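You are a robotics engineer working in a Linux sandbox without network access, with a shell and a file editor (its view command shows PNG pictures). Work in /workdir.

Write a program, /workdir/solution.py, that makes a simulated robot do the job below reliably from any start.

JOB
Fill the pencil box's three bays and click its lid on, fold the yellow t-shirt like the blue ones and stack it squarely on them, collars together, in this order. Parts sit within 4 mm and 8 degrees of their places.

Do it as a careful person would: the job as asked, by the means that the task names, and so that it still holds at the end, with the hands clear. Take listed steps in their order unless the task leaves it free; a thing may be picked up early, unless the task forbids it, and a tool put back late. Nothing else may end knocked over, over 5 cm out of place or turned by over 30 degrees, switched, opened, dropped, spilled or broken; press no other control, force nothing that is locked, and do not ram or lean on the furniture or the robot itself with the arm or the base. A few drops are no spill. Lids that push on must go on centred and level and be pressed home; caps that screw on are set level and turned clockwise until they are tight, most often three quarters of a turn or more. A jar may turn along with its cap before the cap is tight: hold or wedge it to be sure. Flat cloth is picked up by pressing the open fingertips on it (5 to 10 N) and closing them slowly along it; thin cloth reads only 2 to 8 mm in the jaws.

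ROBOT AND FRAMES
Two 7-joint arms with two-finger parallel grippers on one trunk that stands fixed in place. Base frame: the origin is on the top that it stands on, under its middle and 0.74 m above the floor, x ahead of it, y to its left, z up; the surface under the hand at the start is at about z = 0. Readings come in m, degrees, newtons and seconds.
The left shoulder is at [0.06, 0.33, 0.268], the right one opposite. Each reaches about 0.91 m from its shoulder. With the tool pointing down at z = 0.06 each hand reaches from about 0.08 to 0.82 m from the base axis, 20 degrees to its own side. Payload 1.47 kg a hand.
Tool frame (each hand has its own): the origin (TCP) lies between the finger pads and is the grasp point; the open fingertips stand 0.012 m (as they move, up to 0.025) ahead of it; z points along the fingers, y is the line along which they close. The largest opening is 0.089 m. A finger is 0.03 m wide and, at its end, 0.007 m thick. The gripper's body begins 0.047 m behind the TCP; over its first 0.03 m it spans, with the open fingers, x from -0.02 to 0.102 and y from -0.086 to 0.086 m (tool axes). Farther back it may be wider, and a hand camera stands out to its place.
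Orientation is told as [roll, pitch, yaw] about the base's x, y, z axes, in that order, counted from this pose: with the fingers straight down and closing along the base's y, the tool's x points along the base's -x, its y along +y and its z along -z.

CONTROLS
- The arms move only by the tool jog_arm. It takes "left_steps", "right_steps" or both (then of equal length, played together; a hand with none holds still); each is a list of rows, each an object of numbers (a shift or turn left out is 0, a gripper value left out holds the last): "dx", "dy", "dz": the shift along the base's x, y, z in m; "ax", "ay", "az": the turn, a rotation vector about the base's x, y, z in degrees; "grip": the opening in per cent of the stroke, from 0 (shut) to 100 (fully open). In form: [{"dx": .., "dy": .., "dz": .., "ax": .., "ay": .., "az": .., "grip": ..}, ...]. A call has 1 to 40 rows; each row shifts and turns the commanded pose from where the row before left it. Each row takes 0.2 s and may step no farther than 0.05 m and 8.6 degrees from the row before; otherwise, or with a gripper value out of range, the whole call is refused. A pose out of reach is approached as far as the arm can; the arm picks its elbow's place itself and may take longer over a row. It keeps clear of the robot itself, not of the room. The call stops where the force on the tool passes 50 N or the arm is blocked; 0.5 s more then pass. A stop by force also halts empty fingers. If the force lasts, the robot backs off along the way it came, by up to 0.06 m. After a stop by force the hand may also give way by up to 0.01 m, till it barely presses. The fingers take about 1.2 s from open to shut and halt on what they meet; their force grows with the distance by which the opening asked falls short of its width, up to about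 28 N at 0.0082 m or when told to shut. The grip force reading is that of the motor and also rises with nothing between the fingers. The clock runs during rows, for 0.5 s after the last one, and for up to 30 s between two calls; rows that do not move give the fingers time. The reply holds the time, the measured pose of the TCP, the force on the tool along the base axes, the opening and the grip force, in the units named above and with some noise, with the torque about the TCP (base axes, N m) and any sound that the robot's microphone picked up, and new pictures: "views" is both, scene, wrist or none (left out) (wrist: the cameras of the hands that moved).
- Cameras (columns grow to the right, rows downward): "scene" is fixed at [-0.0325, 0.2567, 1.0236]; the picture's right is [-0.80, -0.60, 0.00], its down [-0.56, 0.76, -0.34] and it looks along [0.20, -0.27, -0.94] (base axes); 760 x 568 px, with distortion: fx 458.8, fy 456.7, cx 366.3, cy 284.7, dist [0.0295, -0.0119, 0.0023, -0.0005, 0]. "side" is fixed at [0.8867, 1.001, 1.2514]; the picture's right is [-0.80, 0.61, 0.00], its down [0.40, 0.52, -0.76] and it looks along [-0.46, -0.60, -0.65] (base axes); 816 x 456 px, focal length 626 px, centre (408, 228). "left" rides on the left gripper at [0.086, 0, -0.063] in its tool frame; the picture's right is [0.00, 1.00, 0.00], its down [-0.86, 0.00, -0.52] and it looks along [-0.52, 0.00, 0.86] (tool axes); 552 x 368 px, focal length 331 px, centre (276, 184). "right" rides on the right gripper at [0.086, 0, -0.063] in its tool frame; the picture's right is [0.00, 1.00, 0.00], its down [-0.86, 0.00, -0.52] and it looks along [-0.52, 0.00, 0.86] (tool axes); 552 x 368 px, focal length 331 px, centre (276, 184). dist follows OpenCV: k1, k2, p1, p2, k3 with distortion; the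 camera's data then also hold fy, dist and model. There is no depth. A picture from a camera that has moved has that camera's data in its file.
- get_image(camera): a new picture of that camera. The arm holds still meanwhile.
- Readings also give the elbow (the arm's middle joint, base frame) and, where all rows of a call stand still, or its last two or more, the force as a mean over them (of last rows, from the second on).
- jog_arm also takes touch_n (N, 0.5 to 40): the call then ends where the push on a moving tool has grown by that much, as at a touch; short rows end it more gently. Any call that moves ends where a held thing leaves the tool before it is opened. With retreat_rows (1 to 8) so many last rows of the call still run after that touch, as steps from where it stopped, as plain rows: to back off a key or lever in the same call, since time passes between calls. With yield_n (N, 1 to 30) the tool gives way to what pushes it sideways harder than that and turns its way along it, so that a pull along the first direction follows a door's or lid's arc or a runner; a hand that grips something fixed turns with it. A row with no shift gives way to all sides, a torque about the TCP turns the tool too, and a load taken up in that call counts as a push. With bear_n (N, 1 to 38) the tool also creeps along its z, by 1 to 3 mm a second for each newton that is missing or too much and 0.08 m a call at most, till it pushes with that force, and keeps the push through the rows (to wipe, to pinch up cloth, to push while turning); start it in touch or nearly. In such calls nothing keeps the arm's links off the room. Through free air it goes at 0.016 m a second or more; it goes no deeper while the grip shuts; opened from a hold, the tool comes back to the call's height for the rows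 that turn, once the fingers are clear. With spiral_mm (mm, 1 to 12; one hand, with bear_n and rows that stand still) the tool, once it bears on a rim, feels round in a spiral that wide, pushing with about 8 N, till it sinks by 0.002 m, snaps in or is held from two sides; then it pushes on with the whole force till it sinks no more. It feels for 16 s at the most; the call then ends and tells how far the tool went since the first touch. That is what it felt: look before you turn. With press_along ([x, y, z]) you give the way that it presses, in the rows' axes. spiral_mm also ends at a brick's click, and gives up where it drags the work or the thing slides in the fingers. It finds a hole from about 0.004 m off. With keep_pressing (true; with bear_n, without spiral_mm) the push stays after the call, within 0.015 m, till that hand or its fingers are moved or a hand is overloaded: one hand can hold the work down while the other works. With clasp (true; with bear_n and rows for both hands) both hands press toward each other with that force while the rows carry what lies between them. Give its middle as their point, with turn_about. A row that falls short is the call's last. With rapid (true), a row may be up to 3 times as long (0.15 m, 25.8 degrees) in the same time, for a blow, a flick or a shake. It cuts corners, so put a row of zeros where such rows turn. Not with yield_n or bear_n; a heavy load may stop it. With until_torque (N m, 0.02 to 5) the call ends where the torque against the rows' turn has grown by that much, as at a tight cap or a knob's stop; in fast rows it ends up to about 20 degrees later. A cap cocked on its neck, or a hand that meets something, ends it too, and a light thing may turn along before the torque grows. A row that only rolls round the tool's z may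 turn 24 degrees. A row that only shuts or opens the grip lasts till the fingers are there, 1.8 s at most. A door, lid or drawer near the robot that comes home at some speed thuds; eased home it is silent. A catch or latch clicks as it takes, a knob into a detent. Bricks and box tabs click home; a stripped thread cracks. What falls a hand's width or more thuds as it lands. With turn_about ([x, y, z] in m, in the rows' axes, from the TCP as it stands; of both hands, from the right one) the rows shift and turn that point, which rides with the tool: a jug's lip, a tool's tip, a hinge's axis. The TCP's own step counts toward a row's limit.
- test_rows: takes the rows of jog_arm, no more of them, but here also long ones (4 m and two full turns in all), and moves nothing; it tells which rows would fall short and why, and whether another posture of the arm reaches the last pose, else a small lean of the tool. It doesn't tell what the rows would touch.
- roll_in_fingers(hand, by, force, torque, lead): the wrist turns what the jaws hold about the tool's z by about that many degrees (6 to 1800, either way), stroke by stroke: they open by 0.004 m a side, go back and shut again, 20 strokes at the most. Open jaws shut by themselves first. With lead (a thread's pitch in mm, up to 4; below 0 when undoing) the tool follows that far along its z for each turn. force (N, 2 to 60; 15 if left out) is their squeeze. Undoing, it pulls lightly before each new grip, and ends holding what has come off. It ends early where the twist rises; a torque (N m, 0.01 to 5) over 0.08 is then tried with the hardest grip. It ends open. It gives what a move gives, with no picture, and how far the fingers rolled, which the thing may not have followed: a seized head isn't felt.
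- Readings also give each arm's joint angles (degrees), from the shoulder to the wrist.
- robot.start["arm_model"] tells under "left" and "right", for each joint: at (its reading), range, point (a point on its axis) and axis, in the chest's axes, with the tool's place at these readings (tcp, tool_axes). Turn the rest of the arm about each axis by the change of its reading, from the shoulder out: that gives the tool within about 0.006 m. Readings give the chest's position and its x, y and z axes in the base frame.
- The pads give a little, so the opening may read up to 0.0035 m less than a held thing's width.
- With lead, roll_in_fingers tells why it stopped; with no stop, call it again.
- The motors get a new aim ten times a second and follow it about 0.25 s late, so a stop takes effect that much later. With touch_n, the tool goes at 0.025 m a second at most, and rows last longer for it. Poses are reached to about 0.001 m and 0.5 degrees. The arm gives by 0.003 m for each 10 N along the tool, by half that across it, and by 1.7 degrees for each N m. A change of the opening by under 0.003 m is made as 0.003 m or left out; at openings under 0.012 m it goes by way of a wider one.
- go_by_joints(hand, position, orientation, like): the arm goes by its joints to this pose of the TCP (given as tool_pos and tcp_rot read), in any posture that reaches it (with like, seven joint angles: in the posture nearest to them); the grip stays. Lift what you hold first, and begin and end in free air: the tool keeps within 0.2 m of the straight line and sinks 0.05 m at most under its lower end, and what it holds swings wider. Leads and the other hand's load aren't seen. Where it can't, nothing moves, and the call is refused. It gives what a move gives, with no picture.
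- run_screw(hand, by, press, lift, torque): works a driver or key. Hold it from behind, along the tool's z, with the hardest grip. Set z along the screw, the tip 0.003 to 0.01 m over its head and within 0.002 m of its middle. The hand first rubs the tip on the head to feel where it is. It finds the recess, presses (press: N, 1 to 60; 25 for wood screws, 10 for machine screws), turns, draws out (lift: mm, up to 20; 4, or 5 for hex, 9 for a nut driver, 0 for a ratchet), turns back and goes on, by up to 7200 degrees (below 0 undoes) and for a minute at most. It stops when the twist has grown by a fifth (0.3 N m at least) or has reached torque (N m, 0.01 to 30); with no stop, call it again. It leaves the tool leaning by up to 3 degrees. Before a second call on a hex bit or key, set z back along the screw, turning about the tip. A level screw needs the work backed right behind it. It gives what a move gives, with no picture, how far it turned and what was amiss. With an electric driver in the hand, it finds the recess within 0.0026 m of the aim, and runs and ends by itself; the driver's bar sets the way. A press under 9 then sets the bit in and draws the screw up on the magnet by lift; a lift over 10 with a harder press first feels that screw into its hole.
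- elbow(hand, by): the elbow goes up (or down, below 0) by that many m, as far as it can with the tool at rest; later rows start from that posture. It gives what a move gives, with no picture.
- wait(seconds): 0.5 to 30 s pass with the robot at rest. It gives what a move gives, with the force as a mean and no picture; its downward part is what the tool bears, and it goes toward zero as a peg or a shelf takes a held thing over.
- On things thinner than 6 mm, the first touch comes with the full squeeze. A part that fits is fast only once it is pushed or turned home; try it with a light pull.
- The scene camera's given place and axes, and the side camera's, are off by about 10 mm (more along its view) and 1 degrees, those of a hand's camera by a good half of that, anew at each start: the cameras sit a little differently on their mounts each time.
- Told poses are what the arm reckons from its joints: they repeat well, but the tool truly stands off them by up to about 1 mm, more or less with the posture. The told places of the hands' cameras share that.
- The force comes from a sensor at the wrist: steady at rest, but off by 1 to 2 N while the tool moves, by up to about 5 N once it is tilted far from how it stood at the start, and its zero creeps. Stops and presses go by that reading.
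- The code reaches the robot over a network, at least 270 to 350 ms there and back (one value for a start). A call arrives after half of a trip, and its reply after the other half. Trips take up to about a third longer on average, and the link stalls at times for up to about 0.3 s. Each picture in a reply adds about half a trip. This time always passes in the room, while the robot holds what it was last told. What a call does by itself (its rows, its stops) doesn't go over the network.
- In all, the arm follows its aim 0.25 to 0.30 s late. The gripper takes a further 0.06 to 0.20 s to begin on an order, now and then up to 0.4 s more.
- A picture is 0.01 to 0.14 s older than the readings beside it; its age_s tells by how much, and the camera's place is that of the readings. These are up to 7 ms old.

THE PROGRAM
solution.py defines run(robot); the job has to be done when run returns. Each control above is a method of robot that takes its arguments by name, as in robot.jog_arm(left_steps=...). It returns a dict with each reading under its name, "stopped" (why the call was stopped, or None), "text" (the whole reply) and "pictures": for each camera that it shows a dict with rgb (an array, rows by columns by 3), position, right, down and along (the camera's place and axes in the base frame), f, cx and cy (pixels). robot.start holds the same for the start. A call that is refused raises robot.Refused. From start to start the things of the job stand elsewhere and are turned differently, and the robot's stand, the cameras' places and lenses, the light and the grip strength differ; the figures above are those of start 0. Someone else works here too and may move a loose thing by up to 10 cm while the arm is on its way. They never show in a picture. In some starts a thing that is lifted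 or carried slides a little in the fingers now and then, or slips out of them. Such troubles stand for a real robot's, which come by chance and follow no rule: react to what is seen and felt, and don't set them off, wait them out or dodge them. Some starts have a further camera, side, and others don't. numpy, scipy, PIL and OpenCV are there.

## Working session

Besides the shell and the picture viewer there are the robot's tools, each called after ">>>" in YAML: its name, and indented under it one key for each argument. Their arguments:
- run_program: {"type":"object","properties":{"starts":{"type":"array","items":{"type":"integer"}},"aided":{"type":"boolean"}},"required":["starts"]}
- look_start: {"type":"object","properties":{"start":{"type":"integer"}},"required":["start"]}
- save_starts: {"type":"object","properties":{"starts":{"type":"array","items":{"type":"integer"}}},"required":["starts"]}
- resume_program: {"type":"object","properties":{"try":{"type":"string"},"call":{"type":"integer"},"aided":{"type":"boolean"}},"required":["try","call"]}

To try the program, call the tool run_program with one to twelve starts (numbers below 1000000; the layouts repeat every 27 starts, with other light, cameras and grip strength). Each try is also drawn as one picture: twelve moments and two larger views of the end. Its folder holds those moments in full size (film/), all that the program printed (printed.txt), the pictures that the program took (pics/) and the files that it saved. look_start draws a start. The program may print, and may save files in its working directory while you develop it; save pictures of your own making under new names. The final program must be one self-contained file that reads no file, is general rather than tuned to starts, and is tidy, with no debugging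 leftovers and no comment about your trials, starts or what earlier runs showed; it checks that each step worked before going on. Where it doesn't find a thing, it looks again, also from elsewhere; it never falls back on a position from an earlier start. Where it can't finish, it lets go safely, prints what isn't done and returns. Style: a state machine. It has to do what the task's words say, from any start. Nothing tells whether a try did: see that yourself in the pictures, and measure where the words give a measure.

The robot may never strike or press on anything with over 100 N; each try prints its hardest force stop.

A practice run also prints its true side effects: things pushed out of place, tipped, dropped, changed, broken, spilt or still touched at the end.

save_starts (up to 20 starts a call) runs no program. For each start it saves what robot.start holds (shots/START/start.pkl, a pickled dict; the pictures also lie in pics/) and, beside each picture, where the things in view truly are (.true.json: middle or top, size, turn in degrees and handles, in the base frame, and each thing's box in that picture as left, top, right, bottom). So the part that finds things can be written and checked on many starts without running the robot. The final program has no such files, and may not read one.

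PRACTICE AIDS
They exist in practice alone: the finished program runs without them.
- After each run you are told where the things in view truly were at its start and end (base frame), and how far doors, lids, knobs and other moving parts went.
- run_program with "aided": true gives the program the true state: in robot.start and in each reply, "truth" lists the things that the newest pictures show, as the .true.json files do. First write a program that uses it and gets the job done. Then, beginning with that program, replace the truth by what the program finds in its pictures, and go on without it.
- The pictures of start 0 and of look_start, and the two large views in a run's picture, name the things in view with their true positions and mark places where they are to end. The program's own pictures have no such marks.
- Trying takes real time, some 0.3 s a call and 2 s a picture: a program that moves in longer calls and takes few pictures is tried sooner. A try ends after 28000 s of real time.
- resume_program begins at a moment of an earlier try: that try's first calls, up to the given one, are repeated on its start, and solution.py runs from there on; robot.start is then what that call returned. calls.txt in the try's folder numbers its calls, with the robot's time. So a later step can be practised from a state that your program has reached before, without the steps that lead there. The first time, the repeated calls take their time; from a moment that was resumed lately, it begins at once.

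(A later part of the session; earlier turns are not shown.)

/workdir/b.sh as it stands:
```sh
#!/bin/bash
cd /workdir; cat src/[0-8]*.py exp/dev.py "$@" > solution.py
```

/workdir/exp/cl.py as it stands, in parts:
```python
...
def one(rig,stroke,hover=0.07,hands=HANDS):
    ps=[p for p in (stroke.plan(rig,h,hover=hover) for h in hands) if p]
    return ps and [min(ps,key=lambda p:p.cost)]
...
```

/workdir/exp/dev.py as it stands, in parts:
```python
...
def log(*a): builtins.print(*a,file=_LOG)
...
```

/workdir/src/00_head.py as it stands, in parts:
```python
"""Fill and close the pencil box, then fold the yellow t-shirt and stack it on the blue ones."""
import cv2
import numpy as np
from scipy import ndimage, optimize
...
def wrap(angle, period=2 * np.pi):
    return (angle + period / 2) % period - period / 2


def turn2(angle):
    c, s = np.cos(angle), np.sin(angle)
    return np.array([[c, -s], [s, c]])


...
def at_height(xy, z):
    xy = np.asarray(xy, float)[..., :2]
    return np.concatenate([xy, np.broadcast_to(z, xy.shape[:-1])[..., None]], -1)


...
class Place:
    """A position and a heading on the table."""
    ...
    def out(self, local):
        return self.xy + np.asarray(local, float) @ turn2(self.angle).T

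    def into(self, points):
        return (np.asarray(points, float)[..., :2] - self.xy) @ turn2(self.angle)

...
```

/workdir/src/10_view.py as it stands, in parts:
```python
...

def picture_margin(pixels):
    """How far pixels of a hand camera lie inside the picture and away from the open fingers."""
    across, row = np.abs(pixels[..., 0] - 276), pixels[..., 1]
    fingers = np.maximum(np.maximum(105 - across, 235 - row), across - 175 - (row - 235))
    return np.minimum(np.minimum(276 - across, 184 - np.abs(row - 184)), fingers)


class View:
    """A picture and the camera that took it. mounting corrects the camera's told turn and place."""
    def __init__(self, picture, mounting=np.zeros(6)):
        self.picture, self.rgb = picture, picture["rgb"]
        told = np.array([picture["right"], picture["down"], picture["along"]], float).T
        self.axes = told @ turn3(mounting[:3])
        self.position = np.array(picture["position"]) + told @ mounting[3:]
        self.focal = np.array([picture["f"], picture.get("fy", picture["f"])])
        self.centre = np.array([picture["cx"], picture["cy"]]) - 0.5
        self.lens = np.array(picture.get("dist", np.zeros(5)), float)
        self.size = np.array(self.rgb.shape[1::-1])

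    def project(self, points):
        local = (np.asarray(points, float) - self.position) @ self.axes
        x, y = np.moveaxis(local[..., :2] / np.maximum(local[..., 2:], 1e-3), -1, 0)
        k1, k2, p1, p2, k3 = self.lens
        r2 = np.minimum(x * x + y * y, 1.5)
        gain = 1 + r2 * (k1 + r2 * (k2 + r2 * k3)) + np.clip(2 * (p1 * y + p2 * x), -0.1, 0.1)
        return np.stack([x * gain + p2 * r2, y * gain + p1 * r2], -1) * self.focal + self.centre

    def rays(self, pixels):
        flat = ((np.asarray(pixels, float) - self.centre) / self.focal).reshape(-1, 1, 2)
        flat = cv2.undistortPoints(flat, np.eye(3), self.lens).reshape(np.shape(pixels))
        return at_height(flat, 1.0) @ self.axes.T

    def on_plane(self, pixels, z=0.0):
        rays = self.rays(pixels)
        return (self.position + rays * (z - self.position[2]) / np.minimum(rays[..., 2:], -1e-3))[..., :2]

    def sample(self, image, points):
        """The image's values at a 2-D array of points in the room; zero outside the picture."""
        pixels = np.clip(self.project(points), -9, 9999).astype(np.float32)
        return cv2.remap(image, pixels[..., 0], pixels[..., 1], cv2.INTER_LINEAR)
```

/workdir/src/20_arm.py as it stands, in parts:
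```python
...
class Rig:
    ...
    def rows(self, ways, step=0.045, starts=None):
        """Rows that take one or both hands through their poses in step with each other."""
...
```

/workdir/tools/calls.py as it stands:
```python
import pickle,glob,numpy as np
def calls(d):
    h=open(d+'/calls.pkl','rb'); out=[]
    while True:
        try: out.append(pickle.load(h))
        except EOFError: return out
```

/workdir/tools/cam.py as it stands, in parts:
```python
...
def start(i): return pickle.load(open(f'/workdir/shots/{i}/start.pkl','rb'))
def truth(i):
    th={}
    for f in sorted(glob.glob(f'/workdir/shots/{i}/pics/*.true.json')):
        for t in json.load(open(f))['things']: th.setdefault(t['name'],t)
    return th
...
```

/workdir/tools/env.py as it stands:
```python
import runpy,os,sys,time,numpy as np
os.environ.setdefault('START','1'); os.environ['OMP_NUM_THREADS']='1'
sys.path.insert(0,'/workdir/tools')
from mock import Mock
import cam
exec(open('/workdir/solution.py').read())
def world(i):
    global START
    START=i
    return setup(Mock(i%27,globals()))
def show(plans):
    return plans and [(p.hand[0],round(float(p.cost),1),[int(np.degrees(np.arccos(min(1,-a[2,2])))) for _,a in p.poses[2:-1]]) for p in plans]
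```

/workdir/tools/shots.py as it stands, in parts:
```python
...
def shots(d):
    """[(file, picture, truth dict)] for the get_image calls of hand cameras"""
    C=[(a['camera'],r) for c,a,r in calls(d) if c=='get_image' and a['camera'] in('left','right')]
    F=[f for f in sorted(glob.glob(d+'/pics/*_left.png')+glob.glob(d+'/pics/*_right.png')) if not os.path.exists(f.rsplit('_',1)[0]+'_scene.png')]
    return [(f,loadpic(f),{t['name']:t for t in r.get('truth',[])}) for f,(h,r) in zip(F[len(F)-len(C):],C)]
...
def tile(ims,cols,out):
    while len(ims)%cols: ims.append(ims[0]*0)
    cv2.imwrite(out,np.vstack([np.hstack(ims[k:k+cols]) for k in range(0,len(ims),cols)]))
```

View /workdir/view/a.png

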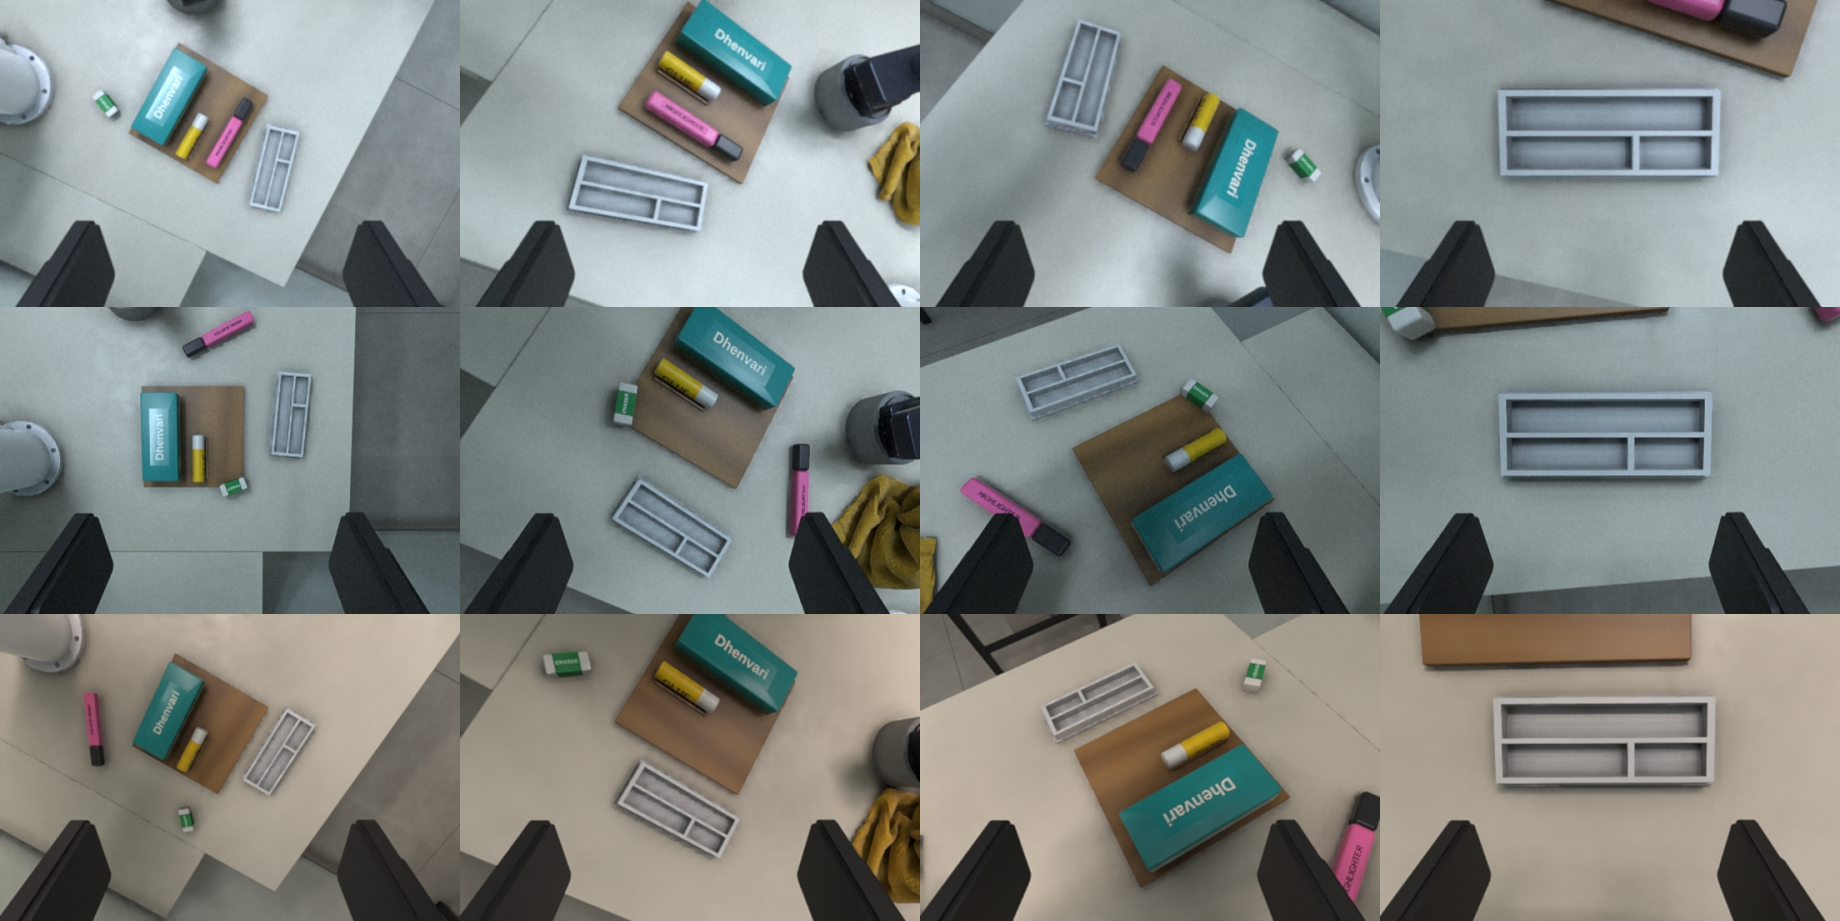

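```bash
cd /workdir && cat > src/12_mounting.py <<'E'

def grid_points(place, half, step):
    """A grid of table points round a place: x runs along the columns and y along the rows."""
    x, y = (np.arange(-round(h / step), round(h / step) + 1) * step for h in np.broadcast_to(half, 2))
    return place.out(np.stack(np.meshgrid(x, y), -1))


def landmarks(view, middle):
    """Distinct spots on the table round a point: their pixels, places and descriptions."""
    step, half = 0.0006, 0.24
    points = at_height(grid_points(Place(middle, 0), half, step), 0.015)
    gray = view.sample(cv2.GaussianBlur(cv2.cvtColor(view.rgb, cv2.COLOR_RGB2GRAY), (0, 0), 0.6), points)
    usable = picture_margin(view.project(points)) > 0
    gray = cv2.convertScaleAbs(gray, alpha=170 / max(np.median(gray[usable]), 20))
    spots, words = cv2.SIFT_create(600, contrastThreshold=0.02).detectAndCompute(gray, usable.astype(np.uint8))
    small = [k for k, spot in enumerate(spots) if spot.size * step < 0.012]
    places = middle - half + np.array([spots[k].pt for k in small]) * step - 0.25 * step
    return view.project(at_height(places, 0.015)), places, words[small], np.radians([spots[k].angle for k in small])


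def matching_pixels(first, second):
    unlike = np.linalg.norm(first[2][:, None] - second[2], axis=-1)
    unlike[np.linalg.norm(first[1][:, None] - second[1], axis=-1) > 0.05] = np.inf
    unlike[np.abs(wrap(first[3][:, None] - second[3])) > 0.3] = np.inf
    i, j = np.nonzero((unlike == unlike.min(0)) & (unlike == unlike.min(1, keepdims=True)) & (unlike < 260))
    return first[0][i], second[0][j]


def find_mounting(views, middle):
    """How a hand camera truly sits, from pictures of one spot: rays to the same landmark have to meet.

    Gives the mounting and the fewest landmarks that any picture shares with the others."""
    marks = [landmarks(view, middle) for view in views]
    pairs = [(a, b, *matching_pixels(marks[a], marks[b])) for a in range(len(views)) for b in range(a)]
    pairs = [pair for pair in pairs if len(pair[2])]

    def misses(mounting):
        cameras, result = [View(view.picture, mounting) for view in views], []
        for a, b, pixels_a, pixels_b in pairs:
            low, high = (cameras[a].on_plane(pixels_a, z) - cameras[b].on_plane(pixels_b, z) for z in (0.0, 0.033))
            span = high - low
            share = np.clip(-(low * span).sum(1) / (span ** 2).sum(1), 0, 1)
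            result.append((low + span * share[:, None]) / 0.0005)
        return result

    mounting = np.zeros(6)
    for scale in (20, 5, 1.5):
        mounting = optimize.least_squares(lambda m: np.r_[np.concatenate(misses(m)).ravel(), m / 0.01], mounting,
                                          loss="cauchy", f_scale=scale, x_scale=0.01).x
    shared = np.zeros(len(views))
    for (a, b, _, _), miss in zip(pairs, misses(mounting)):
        shared[[a, b]] += (np.linalg.norm(miss, axis=1) < 2.5).sum()
    return mounting, shared.min()
E
./b.sh && cat > /tmp/a.py <<'E'
exec(open('tools/env.py').read())
from shots import *
ims=[];M={}
for s in (1,2,4,7,5,6,0,3,8,9,10,15):
    S=shots(f'runs/009_start{s}')[:4]
    th=truth(s); lid=th['pencil box lid']
    t=time.time()
    m3,n3=find_mounting([View(p) for f,p,_ in S[:3]],np.array(lid['centre'][:2]))
    m,n=find_mounting([View(p) for f,p,_ in S],np.array(lid['centre'][:2]))
    print(s,S[0][0][-9:],np.degrees(m3[:3]).round(2),(m3[3:]*1e3).round(1),n3,'|',np.degrees(m[:3]).round(2),(m[3:]*1e3).round(1),n,round(time.time()-t,1))
    M[s]=m
    b=S[3][2]['pencil box']; B=Place(b['centre'],np.radians(b['yaw']))
    im=View(S[3][1],m).sample(S[3][1]['rgb'],at_height(grid_points(B,(.08,.04),.0003),0.014))[::-1,:,::-1].copy()
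    h,w=im.shape[:2]
    cv2.rectangle(im,(int(w/2-.0705/.0003),int(h/2-.029/.0003)),(int(w/2+.0705/.0003),int(h/2+.029/.0003)),(0,0,255),1)
    ims.append(im)
tile(ims,3,'view/a.png'); pickle.dump(M,open('/tmp/M.pkl','wb'))
sz={}
for s in range(27):
    for n,t in truth(s).items():
        if 'size' in t: sz.setdefault(n,set()).add(tuple(t['size']))
print(sz)
E
python3 /tmp/a.py
```

```text
1 _left.png [-0.24 -0.07  0.29] [-0.   0.7 -3.2] 89.0 | [-0.2   0.17  1.8 ] [-2.7  1.3 -5.5] 5.0 3.2
2 right.png [ 0.43 -0.81  1.67] [ 2.6  7.  11.5] 48.0 | [ 0.32 -0.8  -0.14] [3.6 6.6 8.3] 11.0 2.0
4 _left.png [0.07 0.05 1.64] [-4.8  5.1  6.7] 88.0 | [-0.02 -0.01  0.94] [-3.8  4.5  7.9] 15.0 3.0
7 right.png [-0.04  0.32 -0.6 ] [-0.  -0.2 13.6] 36.0 | [-0.22  0.37 -0.22] [-0.6 -0.9  8. ] 28.0 2.1
5 _left.png [-1.65 -0.21 18.73] [-3.3 -4.  30.6] 15.0 | [-0.54  0.15  0.18] [4.8 4.1 6.1] 11.0 1.8
6 right.png [-0.28 -0.05 -0.07] [3.7 3.4 0.3] 44.0 | [-0.31 -0.13  0.41] [3.8 2.9 5.4] 22.0 2.5
0 _left.png [ 0.24 -0.43 -0.86] [4.9 6.4 6. ] 52.0 | [-0.16 -0.34  0.14] [3.5 4.  6.1] 23.0 2.1
3 right.png [ 0.94 -2.76  0.12] [11.7 -0.9 99.9] 6.0 | [0.3  0.12 0.43] [-1.3  6.7  0.1] 12.0 2.0
8 _left.png [ 0.2   0.12 -0.01] [-4.8  1.3 15.5] 83.0 | [-0.06  0.16  0.4 ] [-5.3 -0.3 14.6] 33.0 2.1
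9 right.png [-0.49 -0.16 -0.35] [-0.3  0.7 14.6] 53.0 | [-0.44 -0.14 -0.17] [-0.5  1.1 13. ] 11.0 2.1
10 _left.png [-1.47 -0.5  10.53] [ 4.8 -8.1 35.4] 7.0 | [0.1  0.6  0.41] [ 3.8  3.6 -0.7] 19.0 1.9
15 right.png [ 0.67 -0.29  1.6 ] [-6.1  1.1  9.5] 67.0 | [ 0.58 -0.13  1.84] [-7.2  0.7  6.8] 35.0 2.6
{'pencil box': {(0.141, 0.058, 0.014)}, 'flat highlighter': {(0.124, 0.019, 0.016)}, 'small glue stick': {(0.076, 0.019, 0.019)}, 'school eraser': {(0.043, 0.019, 0.016)}, 'pencil box lid': {(0.141, 0.058, 0.026)}, 'school things board': {(0.17, 0.17, 0.011)}}
```

View /workdir/view/a.png

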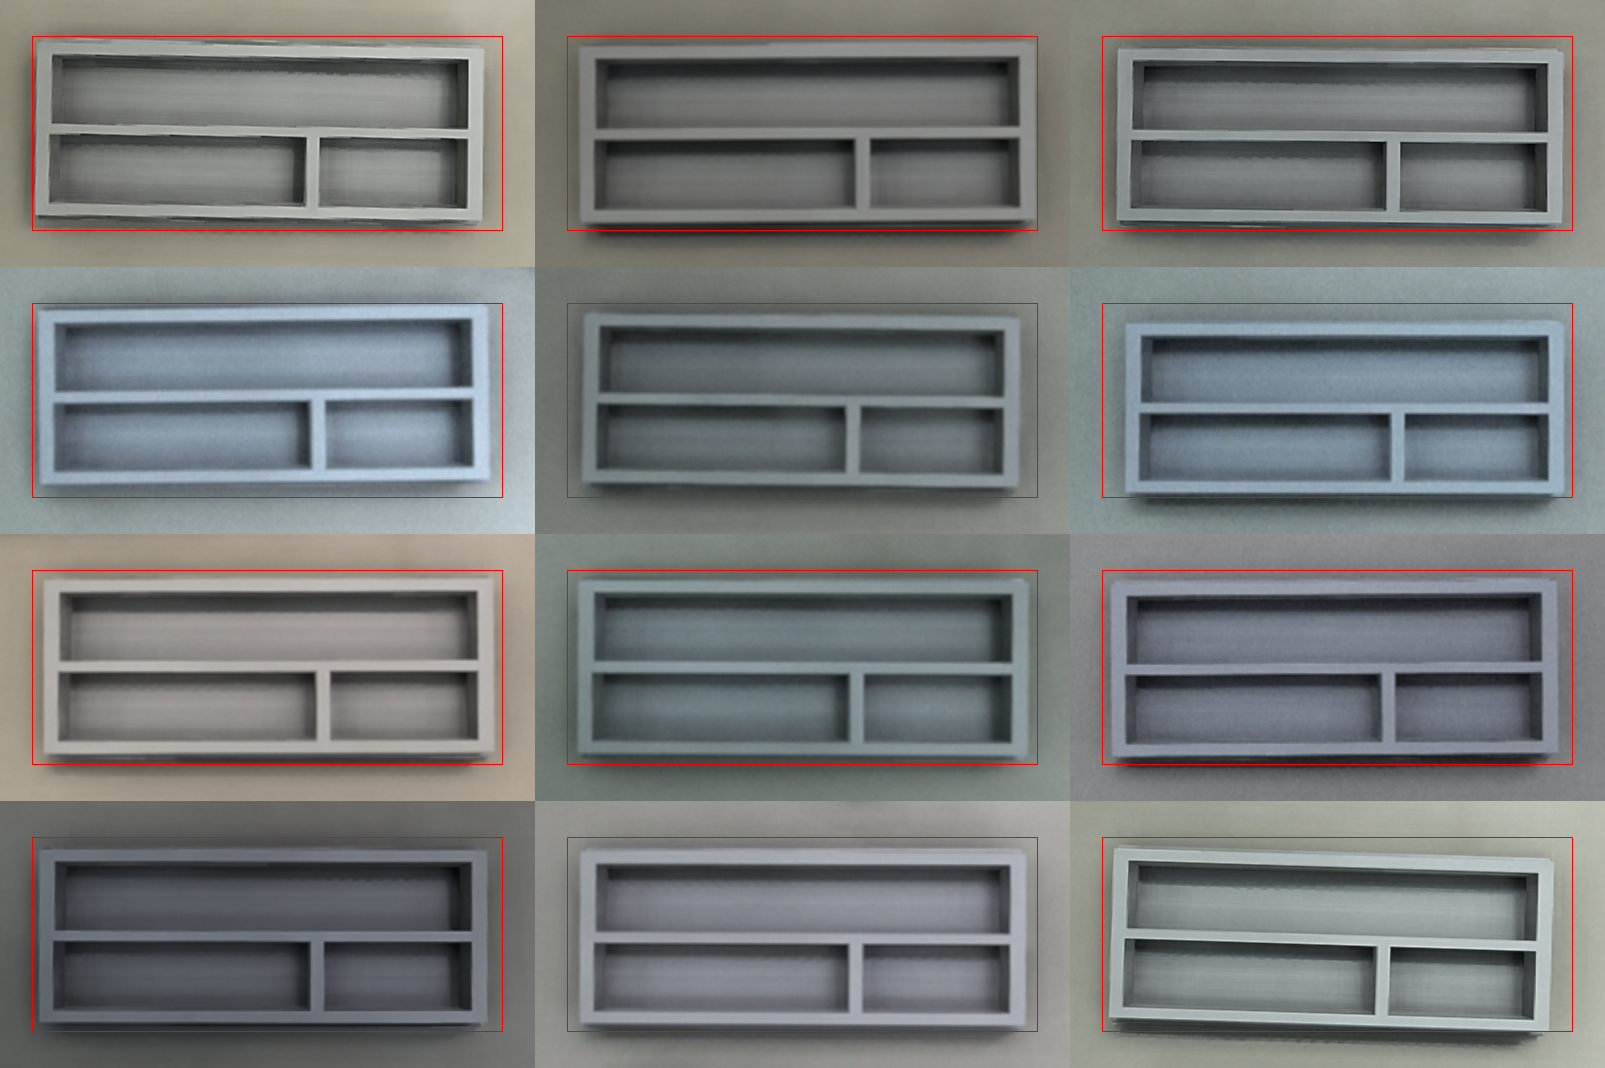

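```bash
cd /workdir && cat > /tmp/a.py <<'E'
exec(open('tools/env.py').read())
from shots import *
ims=[];M=pickle.load(open('/tmp/M.pkl','rb'))
for s in (4,7,8):
  S=shots(f'runs/009_start{s}')[:4]
  for k in (1,2):
    row=[]
    for n,hx in (('flat highlighter',.075),('small glue stick',.05),('school eraser',.035),('pencil box lid',.085),('pencil box',.08)):
        b=S[k][2].get(n) or truth(s)[n]; B=Place(b['centre'],np.radians(b['yaw']))
        im=View(S[k][1],M[s]).sample(S[k][1]['rgb'],at_height(grid_points(B,(hx,.04),.0004),b['foot_top_z'][1]))[::-1,:,::-1].copy()
        h,w=im.shape[:2]; cv2.circle(im,(w//2,h//2),2,(0,0,255),-1); row.append(im)
    ims.append(np.hstack(row))
tile(ims,1,'view/a.png')
E
python3 /tmp/a.py
```

```text
(no output)
```

View /workdir/view/a.png

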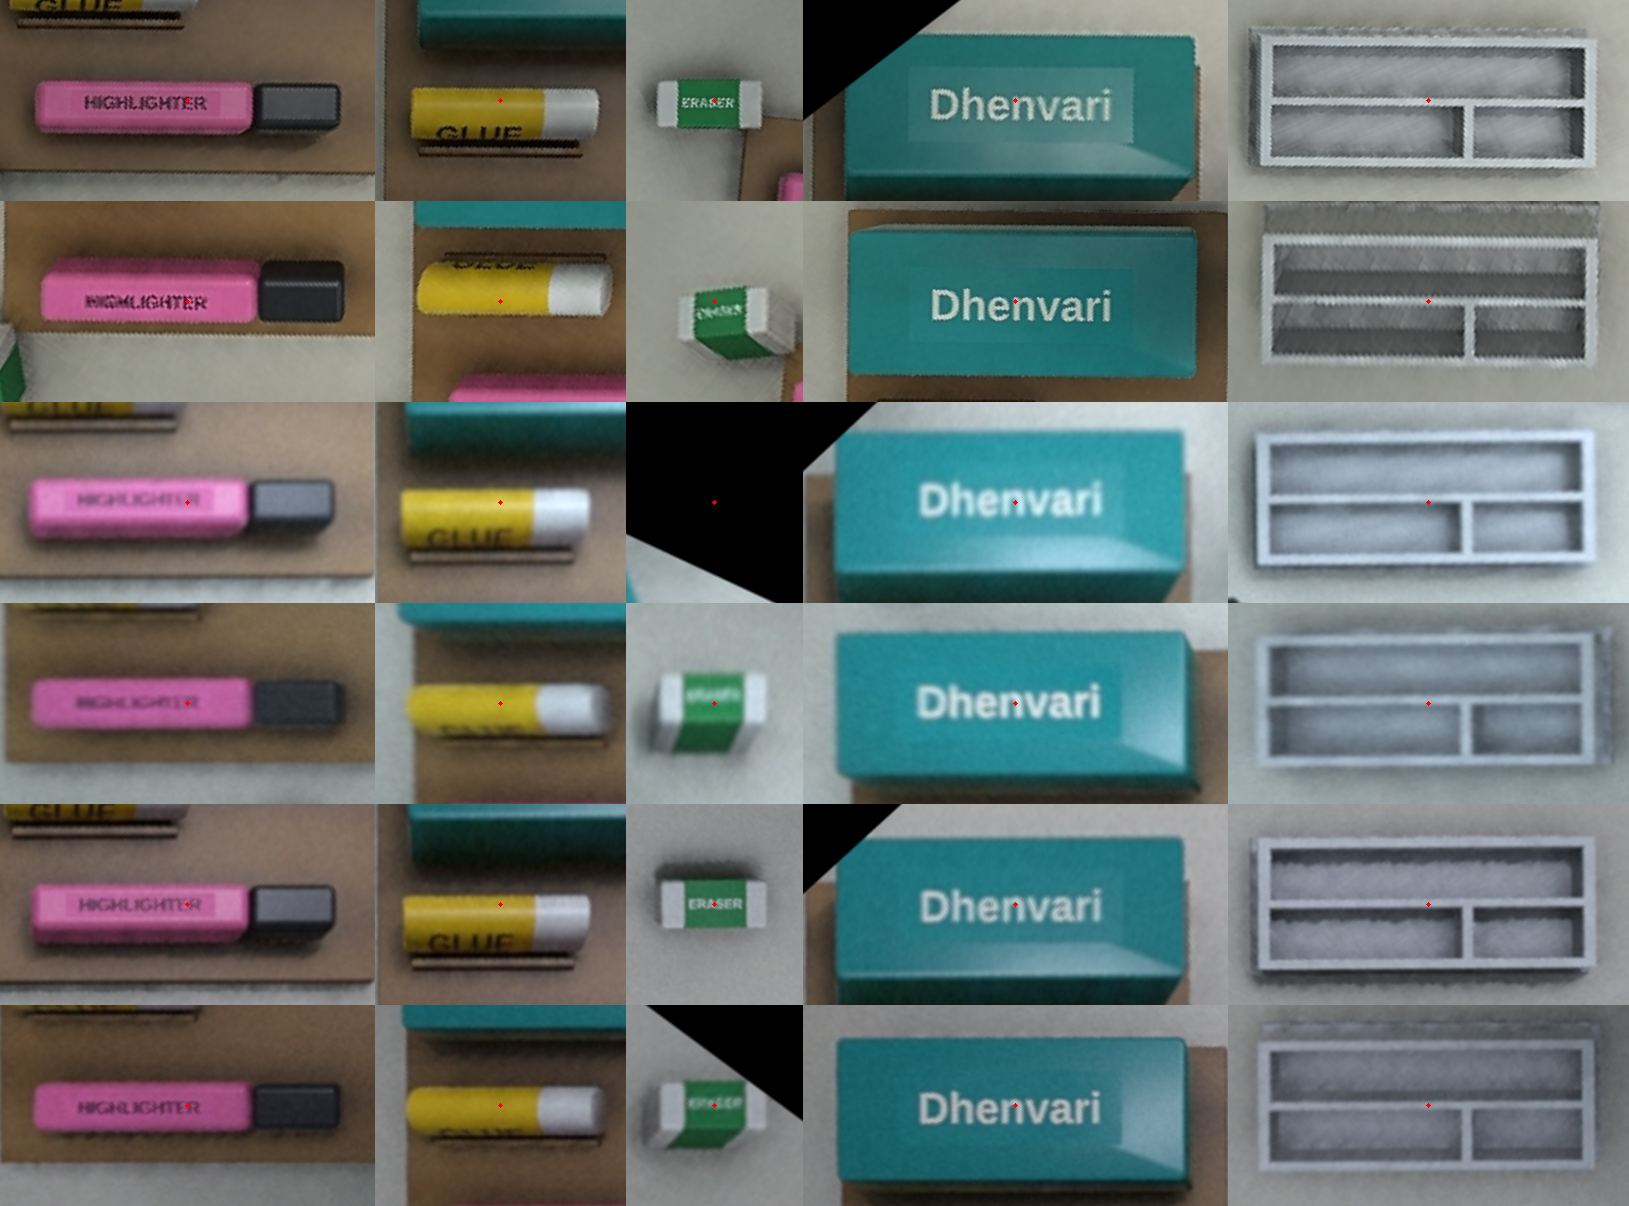

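```bash
cd /workdir && cat > /tmp/a.py <<'E'
exec(open('tools/env.py').read())
from shots import *
def white(rgb):
    px=rgb[::4,::4].reshape(-1,3).astype(float)+1
    sat=1-px.min(1)/px.max(1); ok=(sat<0.3)&(px.max(1)<250)
    px=px[ok]; l=px.sum(1); return np.median(px[l>=np.percentile(l,50)],0)
pics=[]
for s in range(27):
    for c,p in start(s)['pictures'].items(): pics.append((c,p,truth(s),np.zeros(6)))
M=pickle.load(open('/tmp/M.pkl','rb'))
for s in M:
    for k,(f,p,t) in enumerate(shots(f'runs/009_start{s}')): pics.append(('hand',p,t,M[s] if k<4 else np.zeros(6)))
print(truth(0).keys())
H={k:np.zeros((500,600)) for k in('hand','scene','side')}
for c,p,t,m in pics:
    w=white(p['rgb']); x=cv2.GaussianBlur(p['rgb'].astype(np.float32),(0,0),1)/w
    ok=x.max(-1)>0.25
    hsv=cv2.cvtColor(x.astype(np.float32),cv2.COLOR_RGB2HSV)[ok]
    h,_,_=np.histogram2d(hsv[:,1],(hsv[:,0]+60)%360-60,[500,600],[[0,1],[-60,240]])
    H['hand' if c in('left','right') else c]+=h
out=[]
for k,h in H.items():
    im=cv2.applyColorMap(np.clip(np.log1p(h)/np.log(3000 if k=='hand' else 300)*255,0,255).astype(np.uint8),cv2.COLORMAP_TURBO)
    for a in range(-60,240,20): cv2.line(im,((a+60)*2,0),((a+60)*2,500),(90,90,90),1); cv2.putText(im,str(a),((a+60)*2,495),0,.35,(255,255,255))
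    for v in range(0,500,50): cv2.line(im,(0,v),(600,v),(90,90,90),1); cv2.putText(im,str(v/500),(0,v+10),0,.35,(255,255,255))
    out.append(im)
cv2.imwrite('view/a.png',np.hstack(out))
E
python3 /tmp/a.py
```

```text
dict_keys(['pencil box', 'flat highlighter', 'small glue stick', 'school eraser', 'pencil box lid', 'yellow t-shirt', 'school things board'])
```

View /workdir/view/a.png

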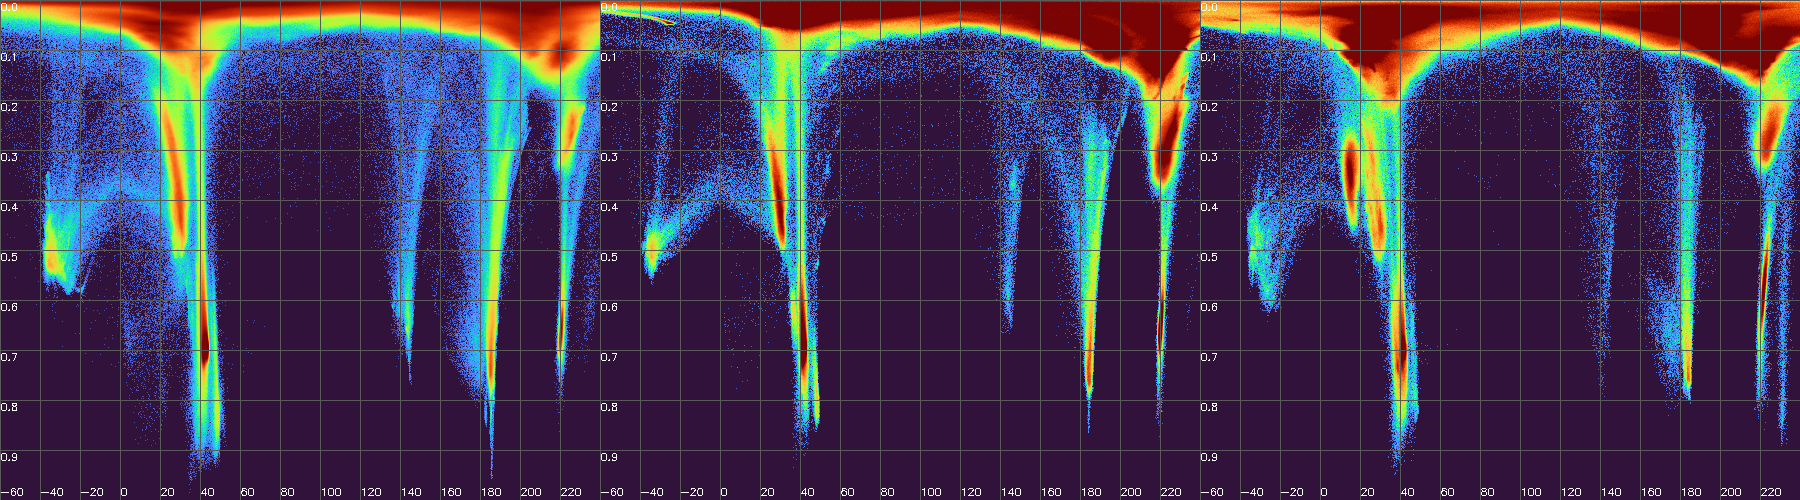

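```bash
cd /workdir && rm src/12_mounting.py && python3 - <<'E'
s=open('src/10_view.py').read()
s=s.replace('''

def picture_margin''','''
# Colours after white balance: least hue, greatest hue, least saturation.
COLOURS = {"pink": (300, 350, 0.25), "wood": (17, 35.5, 0.18), "shirt": (35.5, 52, 0.36), "glue": (42, 64, 0.42),
           "green": (110, 166, 0.25), "teal": (166, 206, 0.24), "blue": (210, 234, 0.42)}


def picture_margin''',1)
s=s.replace('''        self.size = np.array(self.rgb.shape[1::-1])
''','''        self.size = np.array(self.rgb.shape[1::-1])

    @cached_property
    def balanced(self):
        """The picture scaled so that the table is white."""
        colours = self.rgb[::4, ::4].reshape(-1, 3) + 1.0
        colours = colours[(colours.min(1) > 0.72 * colours.max(1)) & (colours.max(1) < 250)]
        colours = np.vstack([colours, [128, 128, 128]])
        white = np.median(colours[colours.sum(1) >= np.median(colours.sum(1))], 0)
        return (cv2.GaussianBlur(self.rgb.astype(np.float32), (0, 0), 0.7) / white).astype(np.float32)

    @cached_property
    def gray(self):
        return self.balanced.mean(2)

    def mask(self, colour):
        hue, saturation, value = cv2.split(cv2.cvtColor(self.balanced, cv2.COLOR_RGB2HSV))
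        low, high, least = COLOURS[colour]
        return ((hue > low) & (hue < high) & (saturation > least) & (saturation * value > 0.075)).astype(np.float32)
''')
s+='''
    def blobs(self, colour, z, near=None, within=0.0, step=0.002, gap=0.006):
        """Patches of a colour, as table points, biggest first; pieces closer than gap count as one."""
        points = grid_points(Place((0, 0), 0), 1.0, step) if near is None else grid_points(Place(near, 0), within, step)
        mask = self.sample(self.mask(colour), at_height(points, z)) > 0.5
        mask = cv2.morphologyEx(mask.astype(np.uint8), cv2.MORPH_OPEN, disc(0.0012 / step))
        count, labels = cv2.connectedComponents(cv2.dilate(mask, disc(gap / 2 / step)))
        labels *= mask
        sizes = np.bincount(labels.ravel(), minlength=count)[1:]
        return [points[labels == k + 1] for k in np.argsort(-sizes)[:6]]


def disc(radius):
    return cv2.getStructuringElement(cv2.MORPH_ELLIPSE, (2 * max(int(round(radius)), 1) + 1,) * 2)


def grid_points(place, half, step):
    """A grid of table points round a place: x runs along the columns and y along the rows."""
    x, y = (np.arange(-round(h / step), round(h / step) + 1) * step for h in np.broadcast_to(half, 2))
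    return place.out(np.stack(np.meshgrid(x, y), -1))


def extents(points, angle, trim=0.5):
    """The middle and the size of the points' bounds along an angle; trim per cent at each side don't count."""
    low, high = np.percentile(Place((0, 0), angle).into(points), [trim, 100 - trim], axis=0)
    return Place(turn2(angle) @ (low + high) / 2, angle), (high - low) / (1 - trim / 50)


def rectangle(points, trim=0.5):
    """The smallest rectangle round the points: its place, headed along its longer side, and its size."""
    few = points[::1 + len(points) // 4000]
    angles = np.radians(np.arange(0, 90, 3.0))
    for spread in (3, 0):
        best = min(angles, key=lambda a: extents(few, a, trim)[1].prod())
        angles = best + np.radians(np.linspace(-spread, spread, 25))
    size = extents(points, best, trim)[1]
    return extents(points, best + np.pi / 2 * (size[1] > size[0]), trim)
'''
open('src/10_view.py','w').write(s)
s=open('src/00_head.py').read()
s=s.replace('import cv2\n','from functools import cached_property\n\nimport cv2\n')
open('src/00_head.py','w').write(s)
E
./b.sh; cat > /tmp/a.py <<'E'
exec(open('tools/env.py').read())
from shots import *
ims=[]
col=dict(pink=(180,80,255),wood=(30,60,140),shirt=(0,220,255),green=(0,255,0),teal=(255,255,0),blue=(255,0,0))
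for s in range(27):
    rig,T,th=world(s)
    P=at_height(grid_points(Place(T.out((.33,.1)),T.angle),(.72,.44),.004),0.01)
    pics=start(s)['pictures']
    im=(View(pics['scene']).sample(View(pics['scene']).gray,P)[...,None]*[130,130,130]).clip(0,255).astype(np.uint8)
    for c in ('left','right','scene'):
        v=View(pics[c])
        for k in col: im[v.sample(v.mask(k),P)>.5]=np.array(col[k])*(1 if c=='scene' else .6)
    im=im[::-1].copy(); cv2.putText(im,str(s),(2,14),0,.5,(0,0,255)); ims.append(im)
tile(ims,5,'view/a.png')
E
python3 /tmp/a.py
```

```text
(no output)
```

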